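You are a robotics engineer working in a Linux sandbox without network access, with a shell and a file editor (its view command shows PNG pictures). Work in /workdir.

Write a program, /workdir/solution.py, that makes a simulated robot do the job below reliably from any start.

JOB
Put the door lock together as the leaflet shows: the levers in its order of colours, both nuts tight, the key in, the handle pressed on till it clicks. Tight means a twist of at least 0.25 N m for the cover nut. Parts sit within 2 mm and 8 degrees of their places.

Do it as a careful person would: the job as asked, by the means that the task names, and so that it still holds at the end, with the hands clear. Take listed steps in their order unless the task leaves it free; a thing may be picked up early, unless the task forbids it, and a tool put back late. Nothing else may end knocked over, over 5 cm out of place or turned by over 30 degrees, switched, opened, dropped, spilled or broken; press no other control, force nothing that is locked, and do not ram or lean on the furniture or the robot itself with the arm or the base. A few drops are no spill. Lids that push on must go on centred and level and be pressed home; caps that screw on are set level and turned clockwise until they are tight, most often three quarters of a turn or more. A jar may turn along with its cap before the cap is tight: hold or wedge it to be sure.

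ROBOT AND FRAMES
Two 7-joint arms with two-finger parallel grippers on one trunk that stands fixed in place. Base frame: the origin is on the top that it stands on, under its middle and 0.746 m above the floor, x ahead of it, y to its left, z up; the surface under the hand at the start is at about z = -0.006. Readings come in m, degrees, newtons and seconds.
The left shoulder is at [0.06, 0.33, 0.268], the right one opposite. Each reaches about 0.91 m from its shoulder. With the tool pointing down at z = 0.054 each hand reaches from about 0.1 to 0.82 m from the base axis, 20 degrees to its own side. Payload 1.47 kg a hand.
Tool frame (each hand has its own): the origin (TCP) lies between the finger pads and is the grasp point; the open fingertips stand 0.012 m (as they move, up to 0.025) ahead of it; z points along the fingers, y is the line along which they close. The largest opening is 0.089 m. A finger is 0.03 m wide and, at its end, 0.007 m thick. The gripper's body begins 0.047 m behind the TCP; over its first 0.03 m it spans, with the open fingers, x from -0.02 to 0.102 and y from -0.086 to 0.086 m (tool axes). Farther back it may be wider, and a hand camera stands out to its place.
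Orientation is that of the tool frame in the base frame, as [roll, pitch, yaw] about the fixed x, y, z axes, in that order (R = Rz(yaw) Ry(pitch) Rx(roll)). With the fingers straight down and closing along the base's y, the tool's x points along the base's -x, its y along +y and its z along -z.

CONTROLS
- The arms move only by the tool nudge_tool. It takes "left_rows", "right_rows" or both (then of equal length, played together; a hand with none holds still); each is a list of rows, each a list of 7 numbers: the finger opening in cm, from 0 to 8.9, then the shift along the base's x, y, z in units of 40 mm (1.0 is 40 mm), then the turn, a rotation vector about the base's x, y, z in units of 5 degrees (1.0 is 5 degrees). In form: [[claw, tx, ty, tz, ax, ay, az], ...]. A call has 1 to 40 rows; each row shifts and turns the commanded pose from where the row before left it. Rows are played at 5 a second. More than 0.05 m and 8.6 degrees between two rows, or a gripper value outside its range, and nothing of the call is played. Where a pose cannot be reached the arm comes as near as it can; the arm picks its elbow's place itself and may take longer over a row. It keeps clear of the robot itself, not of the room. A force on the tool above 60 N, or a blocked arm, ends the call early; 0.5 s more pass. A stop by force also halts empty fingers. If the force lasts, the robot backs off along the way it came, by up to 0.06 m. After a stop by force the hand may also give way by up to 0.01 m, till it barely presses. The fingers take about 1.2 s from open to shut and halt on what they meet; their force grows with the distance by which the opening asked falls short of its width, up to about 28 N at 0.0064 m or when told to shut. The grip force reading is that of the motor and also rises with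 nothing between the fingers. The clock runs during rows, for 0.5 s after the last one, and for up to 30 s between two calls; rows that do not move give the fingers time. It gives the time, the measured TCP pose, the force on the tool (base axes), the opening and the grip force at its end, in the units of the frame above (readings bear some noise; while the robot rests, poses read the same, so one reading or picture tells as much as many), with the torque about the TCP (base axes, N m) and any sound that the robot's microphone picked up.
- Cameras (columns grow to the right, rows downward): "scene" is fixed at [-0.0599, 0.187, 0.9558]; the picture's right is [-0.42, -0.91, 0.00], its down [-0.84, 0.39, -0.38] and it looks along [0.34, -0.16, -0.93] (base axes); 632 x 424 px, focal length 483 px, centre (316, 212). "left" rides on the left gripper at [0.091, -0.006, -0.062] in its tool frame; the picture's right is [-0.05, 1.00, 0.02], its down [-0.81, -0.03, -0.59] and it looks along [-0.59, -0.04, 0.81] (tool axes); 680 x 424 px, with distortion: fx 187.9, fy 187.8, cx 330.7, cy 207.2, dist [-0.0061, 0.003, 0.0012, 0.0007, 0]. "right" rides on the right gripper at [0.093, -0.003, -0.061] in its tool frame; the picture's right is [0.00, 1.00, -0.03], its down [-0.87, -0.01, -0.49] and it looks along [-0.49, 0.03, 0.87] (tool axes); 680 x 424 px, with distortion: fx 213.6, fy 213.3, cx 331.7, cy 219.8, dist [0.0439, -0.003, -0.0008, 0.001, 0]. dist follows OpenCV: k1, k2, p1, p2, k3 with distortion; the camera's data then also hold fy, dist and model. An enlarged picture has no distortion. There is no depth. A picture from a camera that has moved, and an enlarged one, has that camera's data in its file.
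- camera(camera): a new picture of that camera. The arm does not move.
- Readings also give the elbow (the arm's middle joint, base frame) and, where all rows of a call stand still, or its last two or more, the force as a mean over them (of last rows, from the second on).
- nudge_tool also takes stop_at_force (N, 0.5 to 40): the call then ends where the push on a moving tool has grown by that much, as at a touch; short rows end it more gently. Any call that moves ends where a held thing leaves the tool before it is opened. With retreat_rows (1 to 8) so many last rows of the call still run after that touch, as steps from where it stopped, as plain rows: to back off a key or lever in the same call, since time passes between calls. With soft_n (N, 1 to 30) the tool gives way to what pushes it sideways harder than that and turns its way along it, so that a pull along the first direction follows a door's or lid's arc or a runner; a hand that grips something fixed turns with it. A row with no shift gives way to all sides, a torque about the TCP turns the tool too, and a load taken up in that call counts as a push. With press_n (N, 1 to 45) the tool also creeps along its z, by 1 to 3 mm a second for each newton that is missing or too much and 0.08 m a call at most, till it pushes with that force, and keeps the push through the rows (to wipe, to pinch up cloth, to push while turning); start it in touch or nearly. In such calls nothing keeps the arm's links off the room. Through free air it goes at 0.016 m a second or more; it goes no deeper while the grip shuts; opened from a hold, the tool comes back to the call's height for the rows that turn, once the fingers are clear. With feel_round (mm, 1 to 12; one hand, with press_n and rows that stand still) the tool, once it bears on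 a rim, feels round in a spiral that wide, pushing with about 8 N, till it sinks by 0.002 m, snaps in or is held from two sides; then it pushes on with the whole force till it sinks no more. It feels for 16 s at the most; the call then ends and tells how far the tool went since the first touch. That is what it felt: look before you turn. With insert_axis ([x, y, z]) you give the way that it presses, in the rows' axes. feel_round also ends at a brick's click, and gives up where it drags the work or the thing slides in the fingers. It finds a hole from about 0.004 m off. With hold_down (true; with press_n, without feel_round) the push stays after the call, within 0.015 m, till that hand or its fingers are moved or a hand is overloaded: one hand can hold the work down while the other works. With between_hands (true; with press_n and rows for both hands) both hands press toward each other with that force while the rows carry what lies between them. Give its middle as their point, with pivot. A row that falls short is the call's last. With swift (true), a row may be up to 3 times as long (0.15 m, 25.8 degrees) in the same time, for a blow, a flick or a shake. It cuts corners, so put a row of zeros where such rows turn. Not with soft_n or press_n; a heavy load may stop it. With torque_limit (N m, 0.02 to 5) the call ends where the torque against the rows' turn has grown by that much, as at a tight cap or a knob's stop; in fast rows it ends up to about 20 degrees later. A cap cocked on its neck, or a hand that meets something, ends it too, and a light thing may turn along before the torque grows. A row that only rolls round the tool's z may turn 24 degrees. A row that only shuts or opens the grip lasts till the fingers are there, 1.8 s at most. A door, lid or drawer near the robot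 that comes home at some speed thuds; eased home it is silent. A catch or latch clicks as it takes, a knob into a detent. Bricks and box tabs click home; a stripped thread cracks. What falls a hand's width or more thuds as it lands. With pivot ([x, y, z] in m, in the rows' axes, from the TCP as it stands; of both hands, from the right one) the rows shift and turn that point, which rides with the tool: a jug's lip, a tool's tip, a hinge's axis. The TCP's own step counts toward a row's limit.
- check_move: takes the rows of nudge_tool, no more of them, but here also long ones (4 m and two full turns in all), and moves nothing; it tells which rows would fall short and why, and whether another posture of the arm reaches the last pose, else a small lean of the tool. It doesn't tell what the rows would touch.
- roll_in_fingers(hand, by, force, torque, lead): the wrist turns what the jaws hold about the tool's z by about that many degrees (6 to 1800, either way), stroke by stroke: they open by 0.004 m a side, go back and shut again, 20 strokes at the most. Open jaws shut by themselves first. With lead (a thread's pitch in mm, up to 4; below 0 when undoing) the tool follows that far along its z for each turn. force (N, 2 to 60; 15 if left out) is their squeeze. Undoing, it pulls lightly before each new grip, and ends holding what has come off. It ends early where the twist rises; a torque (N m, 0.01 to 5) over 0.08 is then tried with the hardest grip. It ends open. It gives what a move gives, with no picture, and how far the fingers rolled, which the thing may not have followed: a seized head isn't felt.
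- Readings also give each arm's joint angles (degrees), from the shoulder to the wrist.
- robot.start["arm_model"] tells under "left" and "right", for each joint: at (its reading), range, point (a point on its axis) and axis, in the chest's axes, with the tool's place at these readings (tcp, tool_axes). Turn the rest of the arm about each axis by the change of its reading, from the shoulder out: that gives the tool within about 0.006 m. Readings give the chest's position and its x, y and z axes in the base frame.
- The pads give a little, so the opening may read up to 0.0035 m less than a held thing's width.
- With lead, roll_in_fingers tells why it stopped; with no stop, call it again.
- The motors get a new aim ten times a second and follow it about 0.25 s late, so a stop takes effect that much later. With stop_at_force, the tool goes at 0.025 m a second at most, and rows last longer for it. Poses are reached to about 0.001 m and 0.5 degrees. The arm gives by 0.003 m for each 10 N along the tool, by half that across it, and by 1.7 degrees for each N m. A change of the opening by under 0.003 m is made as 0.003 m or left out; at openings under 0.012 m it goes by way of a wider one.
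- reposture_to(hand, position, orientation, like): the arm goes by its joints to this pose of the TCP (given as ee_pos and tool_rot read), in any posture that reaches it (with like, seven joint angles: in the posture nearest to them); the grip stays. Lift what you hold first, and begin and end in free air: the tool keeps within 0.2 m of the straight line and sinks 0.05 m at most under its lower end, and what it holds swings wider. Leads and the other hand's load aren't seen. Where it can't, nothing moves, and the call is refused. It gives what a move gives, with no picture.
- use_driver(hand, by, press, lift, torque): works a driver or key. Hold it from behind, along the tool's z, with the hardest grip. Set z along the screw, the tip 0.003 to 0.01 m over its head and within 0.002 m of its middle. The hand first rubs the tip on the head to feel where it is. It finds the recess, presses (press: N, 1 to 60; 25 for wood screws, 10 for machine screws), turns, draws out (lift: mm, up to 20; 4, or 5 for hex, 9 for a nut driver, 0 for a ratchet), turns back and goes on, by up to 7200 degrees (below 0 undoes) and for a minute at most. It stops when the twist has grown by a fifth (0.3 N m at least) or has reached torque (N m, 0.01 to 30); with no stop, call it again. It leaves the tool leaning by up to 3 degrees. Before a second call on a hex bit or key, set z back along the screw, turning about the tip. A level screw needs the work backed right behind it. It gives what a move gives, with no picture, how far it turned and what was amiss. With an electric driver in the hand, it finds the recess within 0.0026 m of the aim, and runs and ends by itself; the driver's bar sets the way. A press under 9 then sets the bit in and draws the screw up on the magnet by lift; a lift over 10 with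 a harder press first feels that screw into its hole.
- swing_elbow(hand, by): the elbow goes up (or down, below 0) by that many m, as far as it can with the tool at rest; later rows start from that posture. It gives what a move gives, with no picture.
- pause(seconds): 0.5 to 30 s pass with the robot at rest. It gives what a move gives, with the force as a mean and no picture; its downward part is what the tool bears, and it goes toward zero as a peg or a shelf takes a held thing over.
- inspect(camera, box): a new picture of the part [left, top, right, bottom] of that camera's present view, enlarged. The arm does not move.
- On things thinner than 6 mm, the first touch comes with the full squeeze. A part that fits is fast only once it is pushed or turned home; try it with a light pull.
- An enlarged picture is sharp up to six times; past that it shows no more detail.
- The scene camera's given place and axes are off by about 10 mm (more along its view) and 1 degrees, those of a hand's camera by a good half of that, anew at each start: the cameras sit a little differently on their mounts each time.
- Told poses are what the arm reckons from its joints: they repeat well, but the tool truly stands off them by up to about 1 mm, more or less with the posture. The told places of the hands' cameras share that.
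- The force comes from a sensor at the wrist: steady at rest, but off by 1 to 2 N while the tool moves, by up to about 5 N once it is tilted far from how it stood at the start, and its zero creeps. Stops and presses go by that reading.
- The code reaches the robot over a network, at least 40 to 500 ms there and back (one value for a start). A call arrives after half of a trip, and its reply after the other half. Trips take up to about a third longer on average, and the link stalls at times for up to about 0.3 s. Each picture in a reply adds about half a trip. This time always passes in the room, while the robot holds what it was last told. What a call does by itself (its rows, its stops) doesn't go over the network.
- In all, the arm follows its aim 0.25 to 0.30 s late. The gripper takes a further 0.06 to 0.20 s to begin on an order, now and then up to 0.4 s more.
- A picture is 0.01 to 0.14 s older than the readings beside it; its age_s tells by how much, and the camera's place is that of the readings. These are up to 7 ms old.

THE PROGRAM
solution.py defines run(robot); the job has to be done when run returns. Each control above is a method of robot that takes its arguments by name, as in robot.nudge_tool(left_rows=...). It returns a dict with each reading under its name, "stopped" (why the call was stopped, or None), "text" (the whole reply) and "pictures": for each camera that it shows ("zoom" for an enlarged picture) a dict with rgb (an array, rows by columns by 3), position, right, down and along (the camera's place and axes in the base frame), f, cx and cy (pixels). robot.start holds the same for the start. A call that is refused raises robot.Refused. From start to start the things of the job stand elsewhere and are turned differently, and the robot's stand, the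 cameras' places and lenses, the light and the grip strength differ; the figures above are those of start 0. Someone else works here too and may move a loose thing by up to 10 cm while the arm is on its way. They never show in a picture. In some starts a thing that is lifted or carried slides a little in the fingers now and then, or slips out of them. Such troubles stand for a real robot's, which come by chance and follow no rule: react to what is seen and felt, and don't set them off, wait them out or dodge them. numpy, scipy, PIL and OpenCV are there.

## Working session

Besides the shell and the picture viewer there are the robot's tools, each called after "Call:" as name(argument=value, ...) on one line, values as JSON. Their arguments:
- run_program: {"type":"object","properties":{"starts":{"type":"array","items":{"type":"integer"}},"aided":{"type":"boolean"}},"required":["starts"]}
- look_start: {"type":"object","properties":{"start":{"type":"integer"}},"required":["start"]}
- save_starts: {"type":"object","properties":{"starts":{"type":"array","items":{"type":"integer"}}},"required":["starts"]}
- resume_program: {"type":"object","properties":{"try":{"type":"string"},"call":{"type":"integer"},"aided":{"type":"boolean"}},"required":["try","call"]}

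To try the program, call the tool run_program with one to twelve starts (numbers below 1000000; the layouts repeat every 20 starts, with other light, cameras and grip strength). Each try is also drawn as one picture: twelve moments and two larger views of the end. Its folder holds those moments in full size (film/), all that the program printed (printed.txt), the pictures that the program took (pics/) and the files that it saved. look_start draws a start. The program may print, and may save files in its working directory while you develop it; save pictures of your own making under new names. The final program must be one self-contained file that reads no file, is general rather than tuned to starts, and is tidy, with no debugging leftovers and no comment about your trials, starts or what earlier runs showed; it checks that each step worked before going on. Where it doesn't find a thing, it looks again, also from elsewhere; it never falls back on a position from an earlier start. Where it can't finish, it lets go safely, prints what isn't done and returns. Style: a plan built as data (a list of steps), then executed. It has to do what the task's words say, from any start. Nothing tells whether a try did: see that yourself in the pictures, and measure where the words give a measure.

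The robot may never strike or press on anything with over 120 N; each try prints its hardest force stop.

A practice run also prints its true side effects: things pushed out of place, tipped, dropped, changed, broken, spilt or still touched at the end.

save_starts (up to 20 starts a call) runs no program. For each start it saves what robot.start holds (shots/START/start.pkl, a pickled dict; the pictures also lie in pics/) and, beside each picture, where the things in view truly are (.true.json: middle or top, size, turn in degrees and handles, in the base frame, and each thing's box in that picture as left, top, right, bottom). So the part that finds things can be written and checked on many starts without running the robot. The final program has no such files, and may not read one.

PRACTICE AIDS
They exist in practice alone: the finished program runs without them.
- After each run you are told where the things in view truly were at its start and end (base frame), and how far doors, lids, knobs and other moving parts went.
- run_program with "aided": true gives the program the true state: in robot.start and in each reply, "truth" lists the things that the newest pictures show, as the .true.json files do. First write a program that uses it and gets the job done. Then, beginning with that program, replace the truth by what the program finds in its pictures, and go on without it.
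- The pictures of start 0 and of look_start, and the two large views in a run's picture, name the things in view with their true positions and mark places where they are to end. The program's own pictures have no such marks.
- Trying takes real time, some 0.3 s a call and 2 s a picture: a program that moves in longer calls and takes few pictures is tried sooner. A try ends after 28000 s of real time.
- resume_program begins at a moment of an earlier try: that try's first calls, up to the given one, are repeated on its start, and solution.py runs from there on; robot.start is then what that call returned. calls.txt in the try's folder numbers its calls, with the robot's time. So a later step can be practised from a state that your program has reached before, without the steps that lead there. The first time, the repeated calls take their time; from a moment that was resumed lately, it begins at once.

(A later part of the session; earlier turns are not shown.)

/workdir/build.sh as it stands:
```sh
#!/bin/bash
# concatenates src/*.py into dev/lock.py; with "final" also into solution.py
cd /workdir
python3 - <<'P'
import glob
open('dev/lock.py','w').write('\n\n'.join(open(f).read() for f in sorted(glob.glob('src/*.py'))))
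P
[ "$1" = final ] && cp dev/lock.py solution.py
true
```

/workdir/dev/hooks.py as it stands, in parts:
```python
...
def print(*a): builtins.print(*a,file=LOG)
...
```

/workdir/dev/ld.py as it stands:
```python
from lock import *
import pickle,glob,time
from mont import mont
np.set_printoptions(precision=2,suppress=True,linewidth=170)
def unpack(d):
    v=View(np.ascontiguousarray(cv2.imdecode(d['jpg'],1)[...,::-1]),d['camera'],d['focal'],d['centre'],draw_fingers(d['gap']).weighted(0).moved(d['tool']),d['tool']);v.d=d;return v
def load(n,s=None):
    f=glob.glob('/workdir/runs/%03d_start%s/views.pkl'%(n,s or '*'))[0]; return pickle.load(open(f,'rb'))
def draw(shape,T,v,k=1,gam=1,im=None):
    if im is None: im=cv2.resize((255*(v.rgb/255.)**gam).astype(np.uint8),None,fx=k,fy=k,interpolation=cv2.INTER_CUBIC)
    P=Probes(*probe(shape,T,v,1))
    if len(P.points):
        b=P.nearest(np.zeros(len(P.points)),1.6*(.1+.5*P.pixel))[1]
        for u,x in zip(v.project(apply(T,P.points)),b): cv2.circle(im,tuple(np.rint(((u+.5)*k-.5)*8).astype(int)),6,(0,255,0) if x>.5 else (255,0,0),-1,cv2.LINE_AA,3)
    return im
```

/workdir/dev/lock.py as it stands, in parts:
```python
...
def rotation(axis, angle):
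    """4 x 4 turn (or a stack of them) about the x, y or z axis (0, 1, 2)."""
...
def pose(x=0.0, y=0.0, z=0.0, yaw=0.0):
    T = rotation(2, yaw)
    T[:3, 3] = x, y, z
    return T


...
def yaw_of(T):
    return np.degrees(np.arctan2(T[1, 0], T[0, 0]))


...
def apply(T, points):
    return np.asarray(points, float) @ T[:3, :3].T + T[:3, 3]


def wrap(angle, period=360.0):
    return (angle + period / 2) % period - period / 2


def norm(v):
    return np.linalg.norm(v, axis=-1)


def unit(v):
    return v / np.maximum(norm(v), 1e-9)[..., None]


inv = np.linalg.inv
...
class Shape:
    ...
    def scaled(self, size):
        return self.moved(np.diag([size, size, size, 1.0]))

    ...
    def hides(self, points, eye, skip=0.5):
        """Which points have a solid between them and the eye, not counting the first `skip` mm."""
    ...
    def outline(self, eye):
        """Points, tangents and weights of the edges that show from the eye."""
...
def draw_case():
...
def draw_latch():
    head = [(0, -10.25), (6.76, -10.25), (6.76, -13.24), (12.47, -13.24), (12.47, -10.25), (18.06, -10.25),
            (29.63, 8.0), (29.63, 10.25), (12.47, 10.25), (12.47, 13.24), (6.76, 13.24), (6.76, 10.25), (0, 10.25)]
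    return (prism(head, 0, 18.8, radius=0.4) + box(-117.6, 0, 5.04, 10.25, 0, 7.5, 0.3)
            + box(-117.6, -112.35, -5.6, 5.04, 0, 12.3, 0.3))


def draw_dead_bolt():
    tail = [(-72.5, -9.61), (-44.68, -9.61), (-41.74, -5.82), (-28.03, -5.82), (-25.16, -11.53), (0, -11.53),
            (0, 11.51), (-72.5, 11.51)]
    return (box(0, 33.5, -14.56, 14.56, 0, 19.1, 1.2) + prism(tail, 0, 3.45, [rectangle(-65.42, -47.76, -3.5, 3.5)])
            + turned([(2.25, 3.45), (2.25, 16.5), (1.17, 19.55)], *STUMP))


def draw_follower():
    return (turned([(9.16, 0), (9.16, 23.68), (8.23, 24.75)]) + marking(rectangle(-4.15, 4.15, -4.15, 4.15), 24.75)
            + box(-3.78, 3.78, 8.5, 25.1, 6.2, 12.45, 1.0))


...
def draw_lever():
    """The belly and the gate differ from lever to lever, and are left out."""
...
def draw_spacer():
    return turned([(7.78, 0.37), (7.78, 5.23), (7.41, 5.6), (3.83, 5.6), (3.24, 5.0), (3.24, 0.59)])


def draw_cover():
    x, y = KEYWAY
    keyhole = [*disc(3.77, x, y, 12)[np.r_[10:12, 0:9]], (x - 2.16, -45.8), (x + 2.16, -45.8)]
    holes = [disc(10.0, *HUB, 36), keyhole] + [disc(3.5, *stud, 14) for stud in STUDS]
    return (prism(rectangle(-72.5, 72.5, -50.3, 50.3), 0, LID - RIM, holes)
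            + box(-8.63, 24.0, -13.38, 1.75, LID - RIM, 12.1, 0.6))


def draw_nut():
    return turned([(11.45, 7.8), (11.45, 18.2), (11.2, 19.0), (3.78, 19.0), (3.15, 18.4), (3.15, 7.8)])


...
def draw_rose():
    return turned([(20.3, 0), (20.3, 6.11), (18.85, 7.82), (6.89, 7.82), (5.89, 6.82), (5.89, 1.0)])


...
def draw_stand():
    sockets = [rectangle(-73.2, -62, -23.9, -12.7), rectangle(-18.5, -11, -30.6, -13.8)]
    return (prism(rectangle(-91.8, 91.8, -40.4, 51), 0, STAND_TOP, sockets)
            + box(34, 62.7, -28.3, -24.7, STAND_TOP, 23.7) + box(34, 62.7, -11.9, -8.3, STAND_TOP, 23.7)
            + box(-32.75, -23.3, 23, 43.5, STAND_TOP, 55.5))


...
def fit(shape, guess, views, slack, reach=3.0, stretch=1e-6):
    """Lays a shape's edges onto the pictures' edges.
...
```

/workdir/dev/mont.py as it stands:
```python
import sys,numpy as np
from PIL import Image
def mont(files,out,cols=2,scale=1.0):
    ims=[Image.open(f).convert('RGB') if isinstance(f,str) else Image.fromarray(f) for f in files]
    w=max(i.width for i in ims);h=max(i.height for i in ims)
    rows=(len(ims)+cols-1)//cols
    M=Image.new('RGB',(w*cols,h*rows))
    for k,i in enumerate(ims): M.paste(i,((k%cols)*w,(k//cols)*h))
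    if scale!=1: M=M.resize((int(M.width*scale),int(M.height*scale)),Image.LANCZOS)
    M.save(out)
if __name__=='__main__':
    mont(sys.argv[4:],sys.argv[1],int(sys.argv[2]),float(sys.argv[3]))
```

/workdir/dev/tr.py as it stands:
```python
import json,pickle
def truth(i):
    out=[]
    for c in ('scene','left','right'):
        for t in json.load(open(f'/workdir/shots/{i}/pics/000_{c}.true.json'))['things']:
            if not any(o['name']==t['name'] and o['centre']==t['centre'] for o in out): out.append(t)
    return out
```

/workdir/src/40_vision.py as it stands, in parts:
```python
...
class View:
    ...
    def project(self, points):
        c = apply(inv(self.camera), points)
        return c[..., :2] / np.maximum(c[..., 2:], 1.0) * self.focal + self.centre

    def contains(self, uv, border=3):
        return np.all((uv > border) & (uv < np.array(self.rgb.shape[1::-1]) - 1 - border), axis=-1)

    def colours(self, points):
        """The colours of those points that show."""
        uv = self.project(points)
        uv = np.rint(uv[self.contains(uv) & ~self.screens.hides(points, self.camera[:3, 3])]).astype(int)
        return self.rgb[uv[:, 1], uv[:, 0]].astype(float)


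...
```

```bash
cd /workdir && cat > src/45_search.py <<'P'
# ---------------------------------------------------------------- searching pictures for a shape

class Chart:
    """Pictures redrawn as seen from straight above, at any height, to search for things that lie level."""
    CELL, LAYER, DIRECTIONS = 1.25, 3.0, 12

    def __init__(self, views, low, high):
        self.views, self.low = views, np.array(low[:2], float)
        self.cells = ((np.array(high[:2]) - self.low) / self.CELL).astype(int)
        self.layers = {}

    def picture(self, z):
        """The plane at height z, two pixels a cell, each from the view that sees it best, and that view's number."""
        size, step = tuple(2 * self.cells), self.CELL / 2
        x, y = (np.linspace(a, a + n * self.CELL, n // 4) for a, n in zip(self.low, self.cells))
        points = np.stack([*np.meshgrid(x, y), np.full((len(y), len(x)), z)], -1).reshape(-1, 3)
        merit = np.array([view.merit(points) for view in self.views])
        source = np.where(merit.max(0) > 0, merit.argmax(0), 255).astype(np.uint8).reshape(len(y), -1)
        source = cv2.resize(source, size, interpolation=cv2.INTER_NEAREST)
        plane = np.array([[step, 0, self.low[0] - step / 2], [0, step, self.low[1] - step / 2], [0, 0, z], [0, 0, 1]])
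        tone = np.zeros((*source.shape, 3), np.float32)
        for k, view in enumerate(self.views):
            lens = np.array([[view.focal, 0, view.centre[0], 0], [0, view.focal, view.centre[1], 0], [0, 0, 1, 0]])
            blur = max(0.5 * step * view.focal / abs(view.camera[2, 3] - z), 0.1)
            warped = cv2.warpPerspective(cv2.GaussianBlur(view.tone, (0, 0), blur), lens @ inv(view.camera) @ plane,
                                         size, flags=cv2.INTER_LINEAR | cv2.WARP_INVERSE_MAP,
                                         borderMode=cv2.BORDER_REPLICATE)
            cv2.copyTo(warped, np.uint8(source == k), tone)
        return tone, source

    def layer(self, level):
        """For each direction, how surely an edge that runs that way lies at each cell."""
        if level not in self.layers:
            tone, source = self.picture(level * self.LAYER)
            gx, gy = (cv2.Sobel(tone, -1, k, 1 - k, scale=1 / 8) for k in (1, 0))
            c, s = (cv2.blur(v @ np.ones(3, np.float32), (3, 3)) for v in (gy * gy - gx * gx, -2 * gx * gy))
            power = np.hypot(c, s) + 1e-12
            strength = power / (power + 0.016 ** 2 + 0.15 * cv2.dilate(power, np.ones((5, 5))))
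            strength[cv2.morphologyEx(source, cv2.MORPH_GRADIENT, np.ones((5, 5))) > 0] = 0
            maps = []
            for a in np.arange(self.DIRECTIONS, dtype=np.float32) * np.float32(2 * np.pi / self.DIRECTIONS):
                aligned = np.clip(2.5 * (c * np.cos(a) + s * np.sin(a)) / power - 1.4, 0, 1)
                fine = cv2.dilate(np.uint8(255 * strength * aligned), np.ones((3, 3)))
                maps.append(cv2.resize(fine, tuple(self.cells), interpolation=cv2.INTER_AREA))
            self.layers[level] = np.uint8(np.clip(maps - 0.5 * np.mean(maps, axis=0, dtype=np.float32), 0, 255))
        return self.layers[level]

    def search(self, shape, z, period=360, count=6):
        """The likeliest poses of a shape that lies at height z and looks the same after a turn by `period`."""
        p, t, w = shape.outline(np.array([0.0, 0.0, 1e5]))
        pick = np.searchsorted(np.cumsum(w), (np.arange(90) + 0.5) * w.sum() / 90)
        middle = np.r_[(p.min(0) + p.max(0))[:2] / 2, 0]
        p, t = p[pick] - middle, t[pick]
        reach = int(norm(p[:, :2]).max() / self.CELL) + 2
        levels = np.rint((p[:, 2] + z) / self.LAYER).astype(int)
        layers = {k: np.pad(self.layer(k), ((0, 0), (reach, reach), (reach, reach))) for k in set(levels)}
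        nx, ny = self.cells
        best, best_yaw = np.zeros((ny, nx), np.uint16), np.zeros((ny, nx), np.float32)
        for yaw in np.linspace(0, period, int(np.radians(period) * reach / 1.6) + 1, endpoint=False):
            shifts = np.rint(apply(pose(yaw=yaw), p)[:, :2] / self.CELL).astype(int) + reach
            ways = np.rint((np.degrees(np.arctan2(t[:, 1], t[:, 0])) + yaw) * self.DIRECTIONS / 180).astype(int)
            score = np.zeros_like(best)
            for (i, j), level, way in zip(shifts, levels, ways % self.DIRECTIONS):
                score += layers[level][way, j:j + ny, i:i + nx]
            best_yaw[score > best] = yaw
            np.maximum(best, score, out=best)
        found = []
        for _ in range(count):
            j, i = np.unravel_index(best.argmax(), best.shape)
            found.append(pose(*(self.low + self.CELL * np.array([i, j])), z, best_yaw[j, i]) @ pose(*-middle))
            cv2.circle(best, (int(i), int(j)), 7, 0, -1)
        return found
P
python3 - <<'P'
s=open('/workdir/src/40_vision.py').read()
s=s.replace('''    def colours(self''','''    def merit(self, points):
        """How well each point shows: best from straight above and away from the border, zero where hidden."""
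        uv, eye = self.project(points), self.camera[:3, 3]
        merit = unit(eye - points)[:, 2] * self.contains(uv, 8)
        merit[merit > 0] *= ~self.screens.hides(points[merit > 0], eye)
        return merit

    def colours(self''').replace("best from straight above and away from the border, zero","best from straight above, zero")
open('/workdir/src/40_vision.py','w').write(s)
P
./build.sh; cd dev; export OMP_NUM_THREADS=1; cat >> ld.py <<'P'
from tr import truth
def survey(s):
    f=sorted(glob.glob('/workdir/runs/00[679]_start%d/views.pkl'%s))[-1];D=pickle.load(open(f,'rb'))
    V=[unpack(d) for d in D['views']];T=truth(s%20)
    for d in D['views']:
        for t in d['truth'] or []:
            if not any(o['name']==t['name'] for o in T): T.append(t)
    TT={}
    for d in D['views'][::-1]+[D]:
        for t in d['truth'] or []:
            n=t['name']
            if n in TT and n=='cover nut' and norm(np.subtract(TT[n]['centre'],t['centre']))>.01: n+=' 2'
            TT.setdefault(n,t)
    return V,TT
P
python3 -c "
from ld import *
for s in range(20,40):
    V,T=survey(s)
    print(s,len(T),T['lock case']['size'][0],[(n,t['centre'],t['size'],t['yaw'],t['tilt']) for n,t in T.items() if n in('door lock leaflet','door handle')])
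print([(n,t['size']) for n,t in T.items()][:40])
V,T=survey(36)
t=time.time();C=Chart([v for v in V if v.d['tag']=='survey'],(0,-780),(700,560));im=C.picture(0)[0];print(time.time()-t)
mont([np.rot90(np.uint8(np.clip(np.exp(im)-40,0,255))[::-1]).copy()],'a.png',1,.7)
"
```

```text
20 17 0.143 [('door handle', [0.435, -0.225, 0.043], [0.116, 0.018, 0.056], -102.0, 0)]
21 16 0.146 []
22 16 0.146 []
23 16 0.146 []
24 16 0.148 []
25 16 0.143 []
26 17 0.142 [('door handle', [0.382, -0.27, 0.044], [0.115, 0.018, 0.055], -121.0, 0)]
27 16 0.145 []
28 16 0.15 []
29 16 0.144 []
30 16 0.149 []
31 16 0.142 []
32 16 0.149 []
33 16 0.148 []
34 16 0.143 []
35 16 0.143 []
36 16 0.144 []
37 16 0.14 []
38 16 0.145 []
39 16 0.145 []
[('lock case', [0.145, 0.101, 0.04]), ('red lock lever', [0.06, 0.024, 0.003]), ('yellow lock lever', [0.06, 0.024, 0.003]), ('green lock lever', [0.06, 0.024, 0.003]), ('blue lock lever', [0.06, 0.024, 0.003]), ('latch bolt', [0.148, 0.027, 0.019]), ('dead bolt', [0.106, 0.029, 0.02]), ('brass follower', [0.018, 0.034, 0.025]), ('nylon spacer', [0.015, 0.015, 0.006]), ('handle rose', [0.041, 0.041, 0.008]), ('lock cover', [0.145, 0.101, 0.013]), ('square spindle', [0.008, 0.008, 0.056]), ('door key', [0.006, 0.024, 0.073]), ('coil spring', [0.027, 0.011, 0.011]), ('cover nut', [0.023, 0.023, 0.019]), ('cover nut 2', [0.023, 0.023, 0.019])]
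0.33473634719848633
```

View /workdir/dev/a.png

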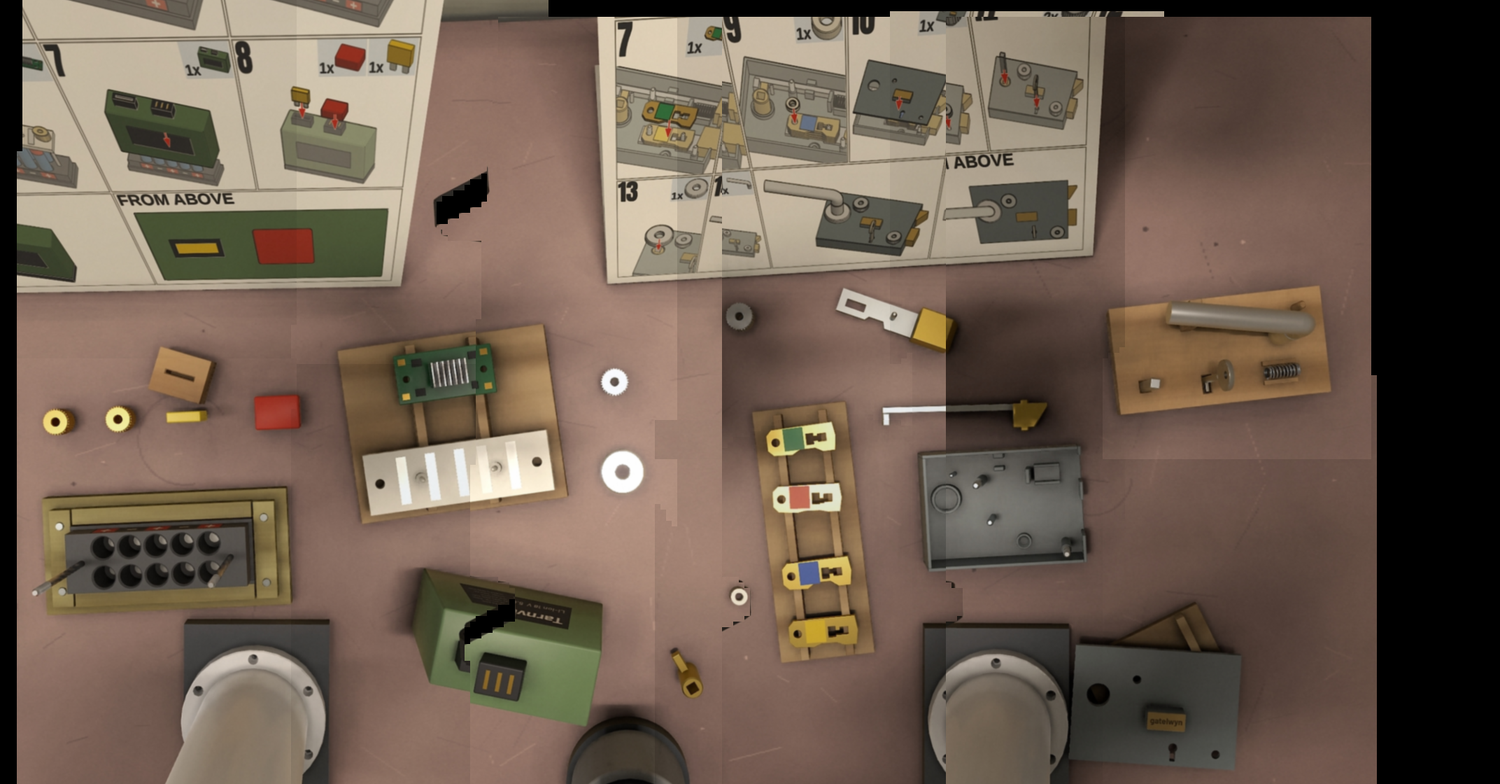

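```bash
cd /workdir/dev; export OMP_NUM_THREADS=1; cat > t4.py <<'P'
from ld import *
import sys
P={'lock case':(draw_case(),0,360,(0,0),1),'lever':(draw_lever(),15,360,(22.8,0),4),'latch bolt':(draw_latch(),0,360,(-44,0),1),'dead bolt':(draw_dead_bolt(),0,360,(-19.5,0),1),'brass follower':(draw_follower(),0,360,(0,8),1),'nylon spacer':(draw_spacer(),0,0,(0,0),1),'handle rose':(draw_rose(),0,0,(0,0),1),'cover nut':(draw_nut(),0,0,(0,0),2),'lock cover':(draw_cover(),15.5,360,(0,0),1),'door key':(draw_stand(),0,360,(-14.75,-18.35),1)}
for s in map(int,sys.argv[1:]):
    V,T=survey(s);V=[v for v in V if v.d['tag']=='survey'];t0=time.time()
    C=Chart(V,(10,-780),(640,520));z=T['lock case']['foot_top_z'][0]*1000;k=T['lock case']['size'][0]/.145
    o=[]
    for n,(S,h,per,c,cnt) in P.items():
        S=S.scaled(k);R=[]
        for rank,g in enumerate(C.search(S,z+h*k,per,4+2*cnt)):
            pts=apply(g,S.edges[::len(S.edges)//30,:3]);v=max(V,key=lambda v:v.merit(pts).sum())
            f=fit(S,g,[v],(2,2,.5,.1,.1,4),3)
            ok=any(n in m and norm(apply(f.pose,(*c,0))[:2]-np.array(t['centre'][:2])*1000)<6 and (per==0 or abs(wrap(yaw_of(f.pose)-t['yaw']))<10) for m,t in T.items())
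            R.append((ok,f.score,rank))
        tr=[r for r in R if r[0]]
        o.append('%s %s%.2f/%.2f r%d'%(n.split()[-1][:4],'' if len(tr)>=cnt else 'MISS',min([r[1] for r in tr]+[1]),max([r[1] for r in R if not r[0]]),max([r[2] for r in tr]+[0])))
    print(s,'%.0fs'%(time.time()-t0),' '.join(o),flush=True)
P
python3 t4.py $(seq 20 29) > o1.txt & python3 t4.py $(seq 30 39) > o2.txt; wait; cat o1.txt o2.txt
```

```text
20 14s case 0.68/0.45 r0 leve 0.81/0.42 r3 bolt 0.72/0.48 r0 bolt 0.80/0.32 r0 foll 0.65/0.53 r0 spac 0.70/0.63 r0 rose 0.55/0.30 r0 nut 0.71/0.55 r1 cove 0.72/0.63 r0 key 0.47/0.36 r0
21 14s case 0.78/0.42 r0 leve 0.83/0.45 r3 bolt 0.82/0.58 r0 bolt 0.84/0.35 r0 foll 0.70/0.60 r0 spac 0.88/0.56 r0 rose 0.57/0.28 r0 nut 0.69/0.54 r2 cove 0.87/0.54 r0 key 0.61/0.49 r0
22 13s case 0.69/0.36 r0 leve 0.82/0.43 r3 bolt 0.81/0.59 r0 bolt 0.77/0.42 r0 foll 0.63/0.54 r0 spac 0.77/0.47 r0 rose 0.48/0.30 r0 nut 0.56/0.57 r2 cove MISS1.00/0.45 r0 key MISS1.00/0.57 r0
23 13s case 0.76/0.31 r0 leve 0.84/0.41 r3 bolt 0.73/0.56 r0 bolt 0.79/0.33 r0 foll 0.65/0.55 r0 spac 0.88/0.56 r0 rose 0.51/0.23 r0 nut 0.74/0.56 r1 cove 0.86/0.59 r0 key 0.55/0.46 r0
24 13s case 0.53/0.47 r2 leve 0.88/0.46 r3 bolt 0.71/0.63 r0 bolt 0.78/0.34 r0 foll 0.64/0.54 r0 spac 0.80/0.51 r0 rose 0.59/0.28 r0 nut 0.68/0.58 r1 cove 0.89/0.57 r0 key 0.62/0.43 r0
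25 13s case 0.78/0.46 r0 leve 0.78/0.42 r3 bolt 0.79/0.58 r0 bolt 0.75/0.33 r0 foll 0.71/0.58 r0 spac 0.82/0.53 r0 rose 0.72/0.29 r0 nut 0.83/0.57 r1 cove 0.95/0.57 r0 key 0.70/0.52 r0
26 13s case 0.47/0.51 r4 leve 0.83/0.38 r3 bolt 0.78/0.54 r0 bolt 0.82/0.31 r0 foll 0.75/0.65 r0 spac 0.82/0.54 r1 rose 0.57/0.27 r0 nut 0.77/0.57 r1 cove 0.88/0.56 r0 key 0.60/0.42 r0
27 14s case 0.75/0.30 r0 leve 0.76/0.49 r3 bolt 0.81/0.56 r0 bolt 0.76/0.41 r0 foll 0.74/0.68 r0 spac 0.85/0.58 r0 rose 0.57/0.31 r0 nut 0.80/0.63 r2 cove 0.81/0.61 r0 key 0.68/0.52 r0
28 14s case 0.71/0.36 r0 leve 0.82/0.45 r3 bolt 0.75/0.58 r0 bolt 0.80/0.39 r0 foll 0.67/0.55 r0 spac 0.81/0.62 r0 rose 0.58/0.28 r0 nut 0.78/0.57 r1 cove 0.75/0.62 r0 key 0.66/0.44 r2
29 13s case 0.45/0.44 r3 leve 0.80/0.43 r3 bolt 0.81/0.59 r0 bolt 0.83/0.41 r0 foll 0.67/0.60 r0 spac 0.84/0.74 r0 rose 0.64/0.28 r0 nut 0.78/0.58 r1 cove 0.91/0.62 r0 key MISS1.00/0.66 r0
30 14s case 0.62/0.31 r0 leve 0.72/0.46 r3 bolt 0.84/0.48 r0 bolt 0.76/0.37 r0 foll 0.64/0.56 r0 spac 0.83/0.52 r0 rose 0.60/0.25 r0 nut 0.73/0.57 r1 cove 0.86/0.55 r0 key 0.57/0.43 r0
31 14s case 0.70/0.34 r0 leve 0.75/0.44 r3 bolt 0.81/0.67 r0 bolt 0.81/0.38 r0 foll 0.69/0.58 r0 spac 0.87/0.54 r0 rose 0.54/0.26 r0 nut 0.74/0.71 r2 cove 0.88/0.59 r0 key 0.64/0.44 r0
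32 12s case 0.76/0.46 r0 leve 0.81/0.43 r3 bolt 0.76/0.52 r0 bolt 0.76/0.41 r0 foll 0.81/0.68 r0 spac 0.85/0.56 r0 rose 0.76/0.26 r0 nut 0.82/0.57 r1 cove 0.86/0.63 r0 key MISS1.00/0.64 r0
33 13s case 0.74/0.34 r0 leve 0.91/0.49 r3 bolt 0.78/0.62 r0 bolt 0.80/0.34 r0 foll 0.74/0.63 r0 spac 0.80/0.44 r0 rose 0.64/0.27 r0 nut 0.77/0.53 r1 cove 0.91/0.66 r0 key 0.32/0.48 r5
34 14s case 0.76/0.23 r0 leve 0.85/0.48 r3 bolt 0.75/0.58 r0 bolt 0.75/0.40 r0 foll 0.73/0.64 r0 spac 0.87/0.62 r0 rose 0.56/0.30 r0 nut 0.79/0.57 r5 cove 0.89/0.53 r0 key 0.61/0.42 r0
35 13s case 0.78/0.27 r0 leve 0.78/0.47 r3 bolt 0.84/0.61 r0 bolt 0.82/0.39 r0 foll 0.71/0.66 r0 spac 0.83/0.54 r0 rose 0.56/0.31 r0 nut 0.84/0.58 r1 cove 0.89/0.56 r0 key 0.67/0.47 r0
36 13s case 0.73/0.39 r0 leve 0.73/0.47 r3 bolt 0.83/0.59 r0 bolt 0.79/0.42 r0 foll 0.77/0.70 r0 spac 0.85/0.52 r0 rose 0.55/0.31 r0 nut 0.71/0.62 r1 cove 0.74/0.61 r0 key 0.62/0.49 r0
37 12s case 0.77/0.45 r0 leve 0.82/0.47 r3 bolt 0.67/0.53 r0 bolt 0.78/0.37 r0 foll 0.65/0.56 r0 spac 0.80/0.58 r0 rose 0.62/0.24 r0 nut 0.81/0.54 r1 cove 0.92/0.67 r0 key 0.73/0.57 r0
38 12s case 0.73/0.29 r0 leve 0.78/0.42 r3 bolt 0.79/0.62 r0 bolt 0.79/0.35 r0 foll 0.62/0.50 r0 spac 0.77/0.61 r0 rose 0.60/0.25 r0 nut 0.73/0.49 r1 cove 0.90/0.50 r0 key 0.56/0.47 r0
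39 13s case 0.78/0.42 r0 leve 0.81/0.48 r3 bolt 0.79/0.57 r0 bolt 0.80/0.37 r0 foll 0.78/0.67 r0 spac 0.81/0.58 r0 rose 0.65/0.25 r0 nut 0.83/0.57 r1 cove 0.90/0.64 r0 key MISS1.00/0.60 r0
```

```bash
cd /workdir/dev; export OMP_NUM_THREADS=1; cat >> ld.py <<'P'
def rectv(v,F,xr,yr,k=3,gam=.7):
    xs=np.arange(xr[0],xr[1],1/k);ys=np.arange(yr[1],yr[0],-1/k)
    P=np.stack([*np.meshgrid(xs,ys),np.zeros((len(ys),len(xs)))],-1)
    return np.uint8(255*(cv2.remap(v.rgb,v.project(apply(F,P)).astype(np.float32),None,cv2.INTER_CUBIC)/255)**gam)
def tpose(t,z=None): return pose(t['centre'][0]*1000,t['centre'][1]*1000,t['foot_top_z'][0]*1000 if z is None else z,t['yaw'])
P
python3 -c "
from ld import *
o=[]
for s in range(20,40):
    V,T=survey(s);F=tpose(T['door key'])@pose(14.75,18.35,18)
    pts=apply(F,[(x,y,z) for x in range(-90,111,20) for y in range(-45,60,15) for z in (0,40)])
    v=max([v for v in V if v.d['tag']!='cal'],key=lambda v:(v.merit(pts)**.5).sum())
    im=rectv(v,F,(-110,130),(-65,85),1.5);cv2.putText(im,str(s),(3,15),0,.5,(255,255,255),1);o.append(im)
mont(o,'a.png',4)
"
```

```text
(no output)
```

View /workdir/dev/a.png

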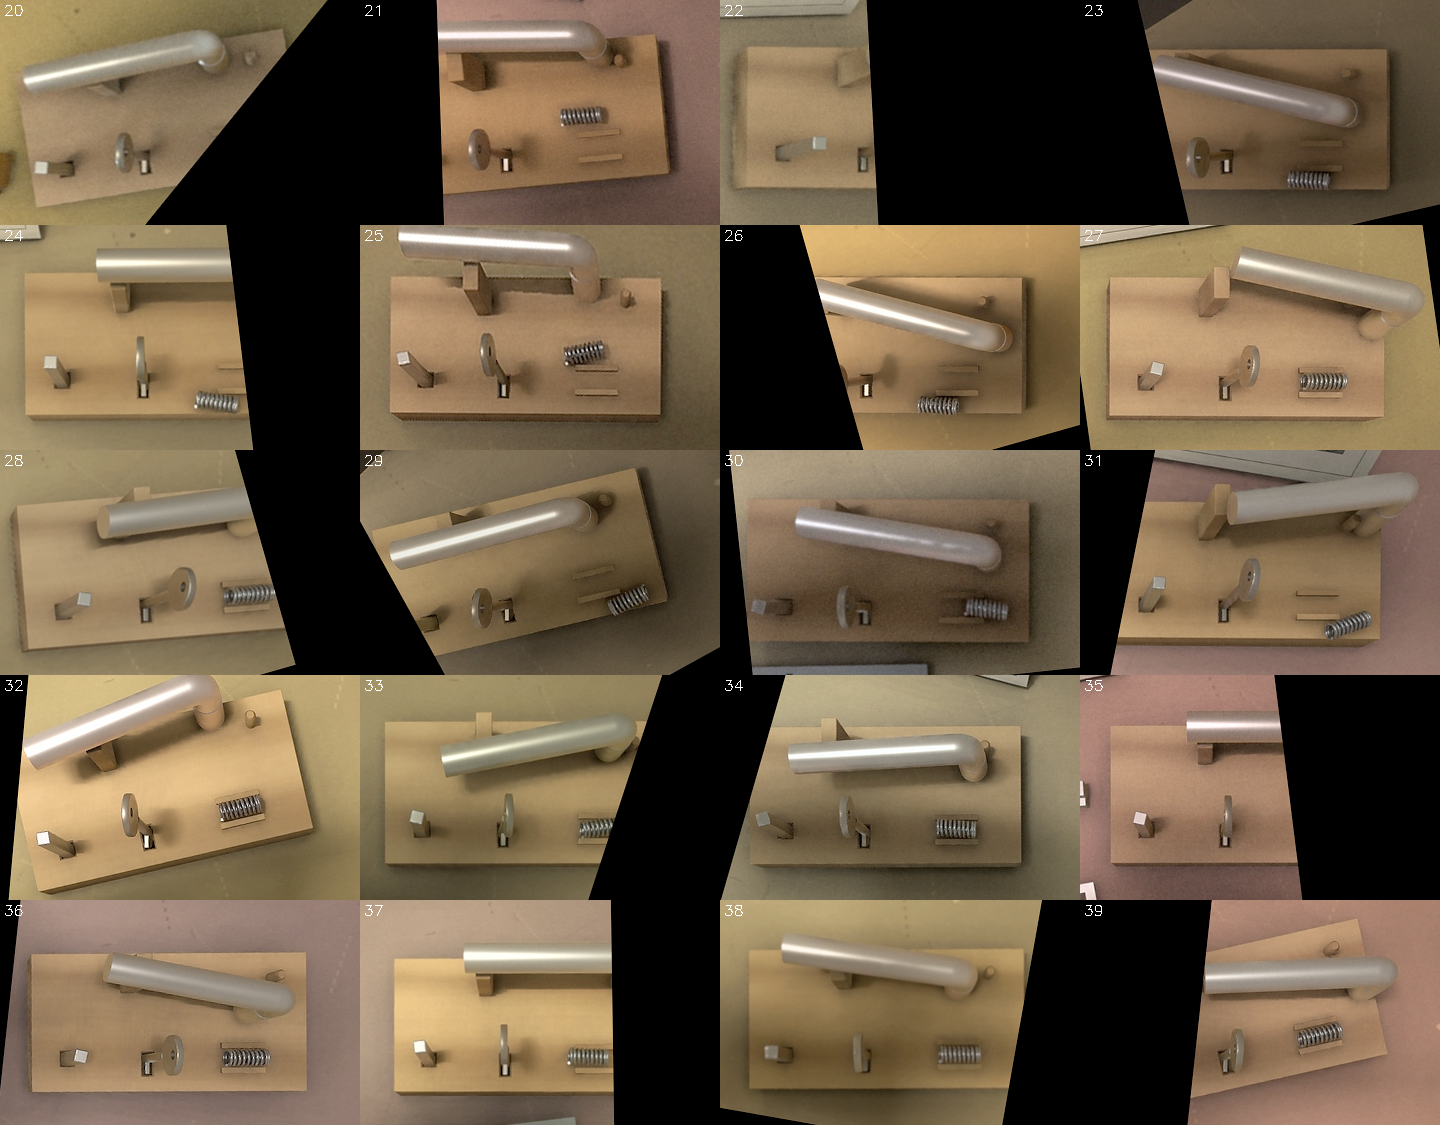

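```bash
cd /workdir/dev; export OMP_NUM_THREADS=1; cat > t5.py <<'P'
from ld import *
sift=cv2.SIFT_create();bf=cv2.BFMatcher();o=[];FF={}
for s in (21,22,26,27,28,29,30,31,34,35,36):
    V,T=survey(s);V=[v for v in V if v.d['tag']!='cal'];z0=T['lock case']['foot_top_z'][0]*1000;yc=T['lock case']['centre'][1]*1000
    F=[]
    for v in V:
        k,d=sift.detectAndCompute(cv2.cvtColor(v.rgb,7),None);uv=np.array([x.pt for x in k]).reshape(-1,2)-.25
        F.append((unit(np.c_[(uv-v.centre)/v.focal,np.ones(len(uv))])@v.camera[:3,:3].T,d))
    X=[]
    for i,j in itertools.combinations(range(len(V)),2):
        A,B=V[i].camera[:3,3],V[j].camera[:3,3]
        if min(len(F[i][0]),len(F[j][0]))<3 or norm(A-B)<80: continue
        for m,n in bf.knnMatch(F[i][1],F[j][1],2):
            if m.distance<.8*n.distance:
                a,b=F[i][0][m.queryIdx],F[j][0][m.trainIdx];t=np.linalg.lstsq(np.c_[a,-b],B-A,rcond=None)[0];p=A+t[0]*a
                if norm(p-B-t[1]*b)<2 and p[0]>430 and 10<p[2]<280 and abs(p[1]-yc)<220: X.append(p)
    X=np.array(X);rng=np.random.default_rng(0);best=[]
    for _ in range(500):
        a,b,c=X[rng.choice(len(X),3,False)];n=unit(np.cross(b-a,c-a));I=X[abs((X-a)@n)<2]
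        if norm(n)>.5 and len(I)>len(best):best=I
    c=best.mean(0);n=np.linalg.svd(best-c)[2][2];n*=np.sign(n[2]);tilt=np.degrees(np.arccos(n[2]));yaw=np.degrees(np.arctan2(n[0],-n[1]))
    G=pose(*c,yaw)@rotation(0,tilt);G=G@pose(0,-(c[2]-z0)/np.sin(np.radians(tilt)));G=G@pose((yc-G[1,3])/G[1,0]);FF[s]=G
    print(s,len(best),'tilt %.1f yaw %.1f'%(tilt,yaw),G[:3,3])
    if s in(26,30,22,36):
        im=0
        for v in sorted([v for v in V if v.d['tag']=='leaflet'],key=lambda v:-abs(v.camera[1,3]-yc)):
            r=rectv(v,G,(-260,260),(-15,350),1.4);im=np.where(r.min(2,keepdims=True)>3,r,im)
        o.append(im)
mont(o,'a.png',2);pickle.dump(FF,open('leaf.pkl','wb'))
P
python3 t5.py
```

```text
21 575 tilt 60.0 yaw -106.3 [553.66  10.    -8.  ]
22 334 tilt 60.0 yaw -91.9 [ 477.31 -436.      0.  ]
26 668 tilt 59.8 yaw -95.5 [508.63 -24.    -5.  ]
27 418 tilt 59.8 yaw -89.2 [ 500.83 -338.     -1.  ]
28 650 tilt 60.4 yaw -94.0 [ 509.47 -285.     -4.  ]
29 594 tilt 59.9 yaw -95.1 [537.39  34.     0.  ]
30 790 tilt 59.8 yaw -98.0 [493.23 -35.    -7.  ]
31 782 tilt 59.8 yaw -88.4 [ 576.27 -294.      0.  ]
34 585 tilt 59.6 yaw -88.3 [494.45 -82.    -9.  ]
35 491 tilt 59.6 yaw -86.3 [507.57 -41.    -8.  ]
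36 452 tilt 60.1 yaw -86.6 [ 465.81 -334.     -9.  ]
```

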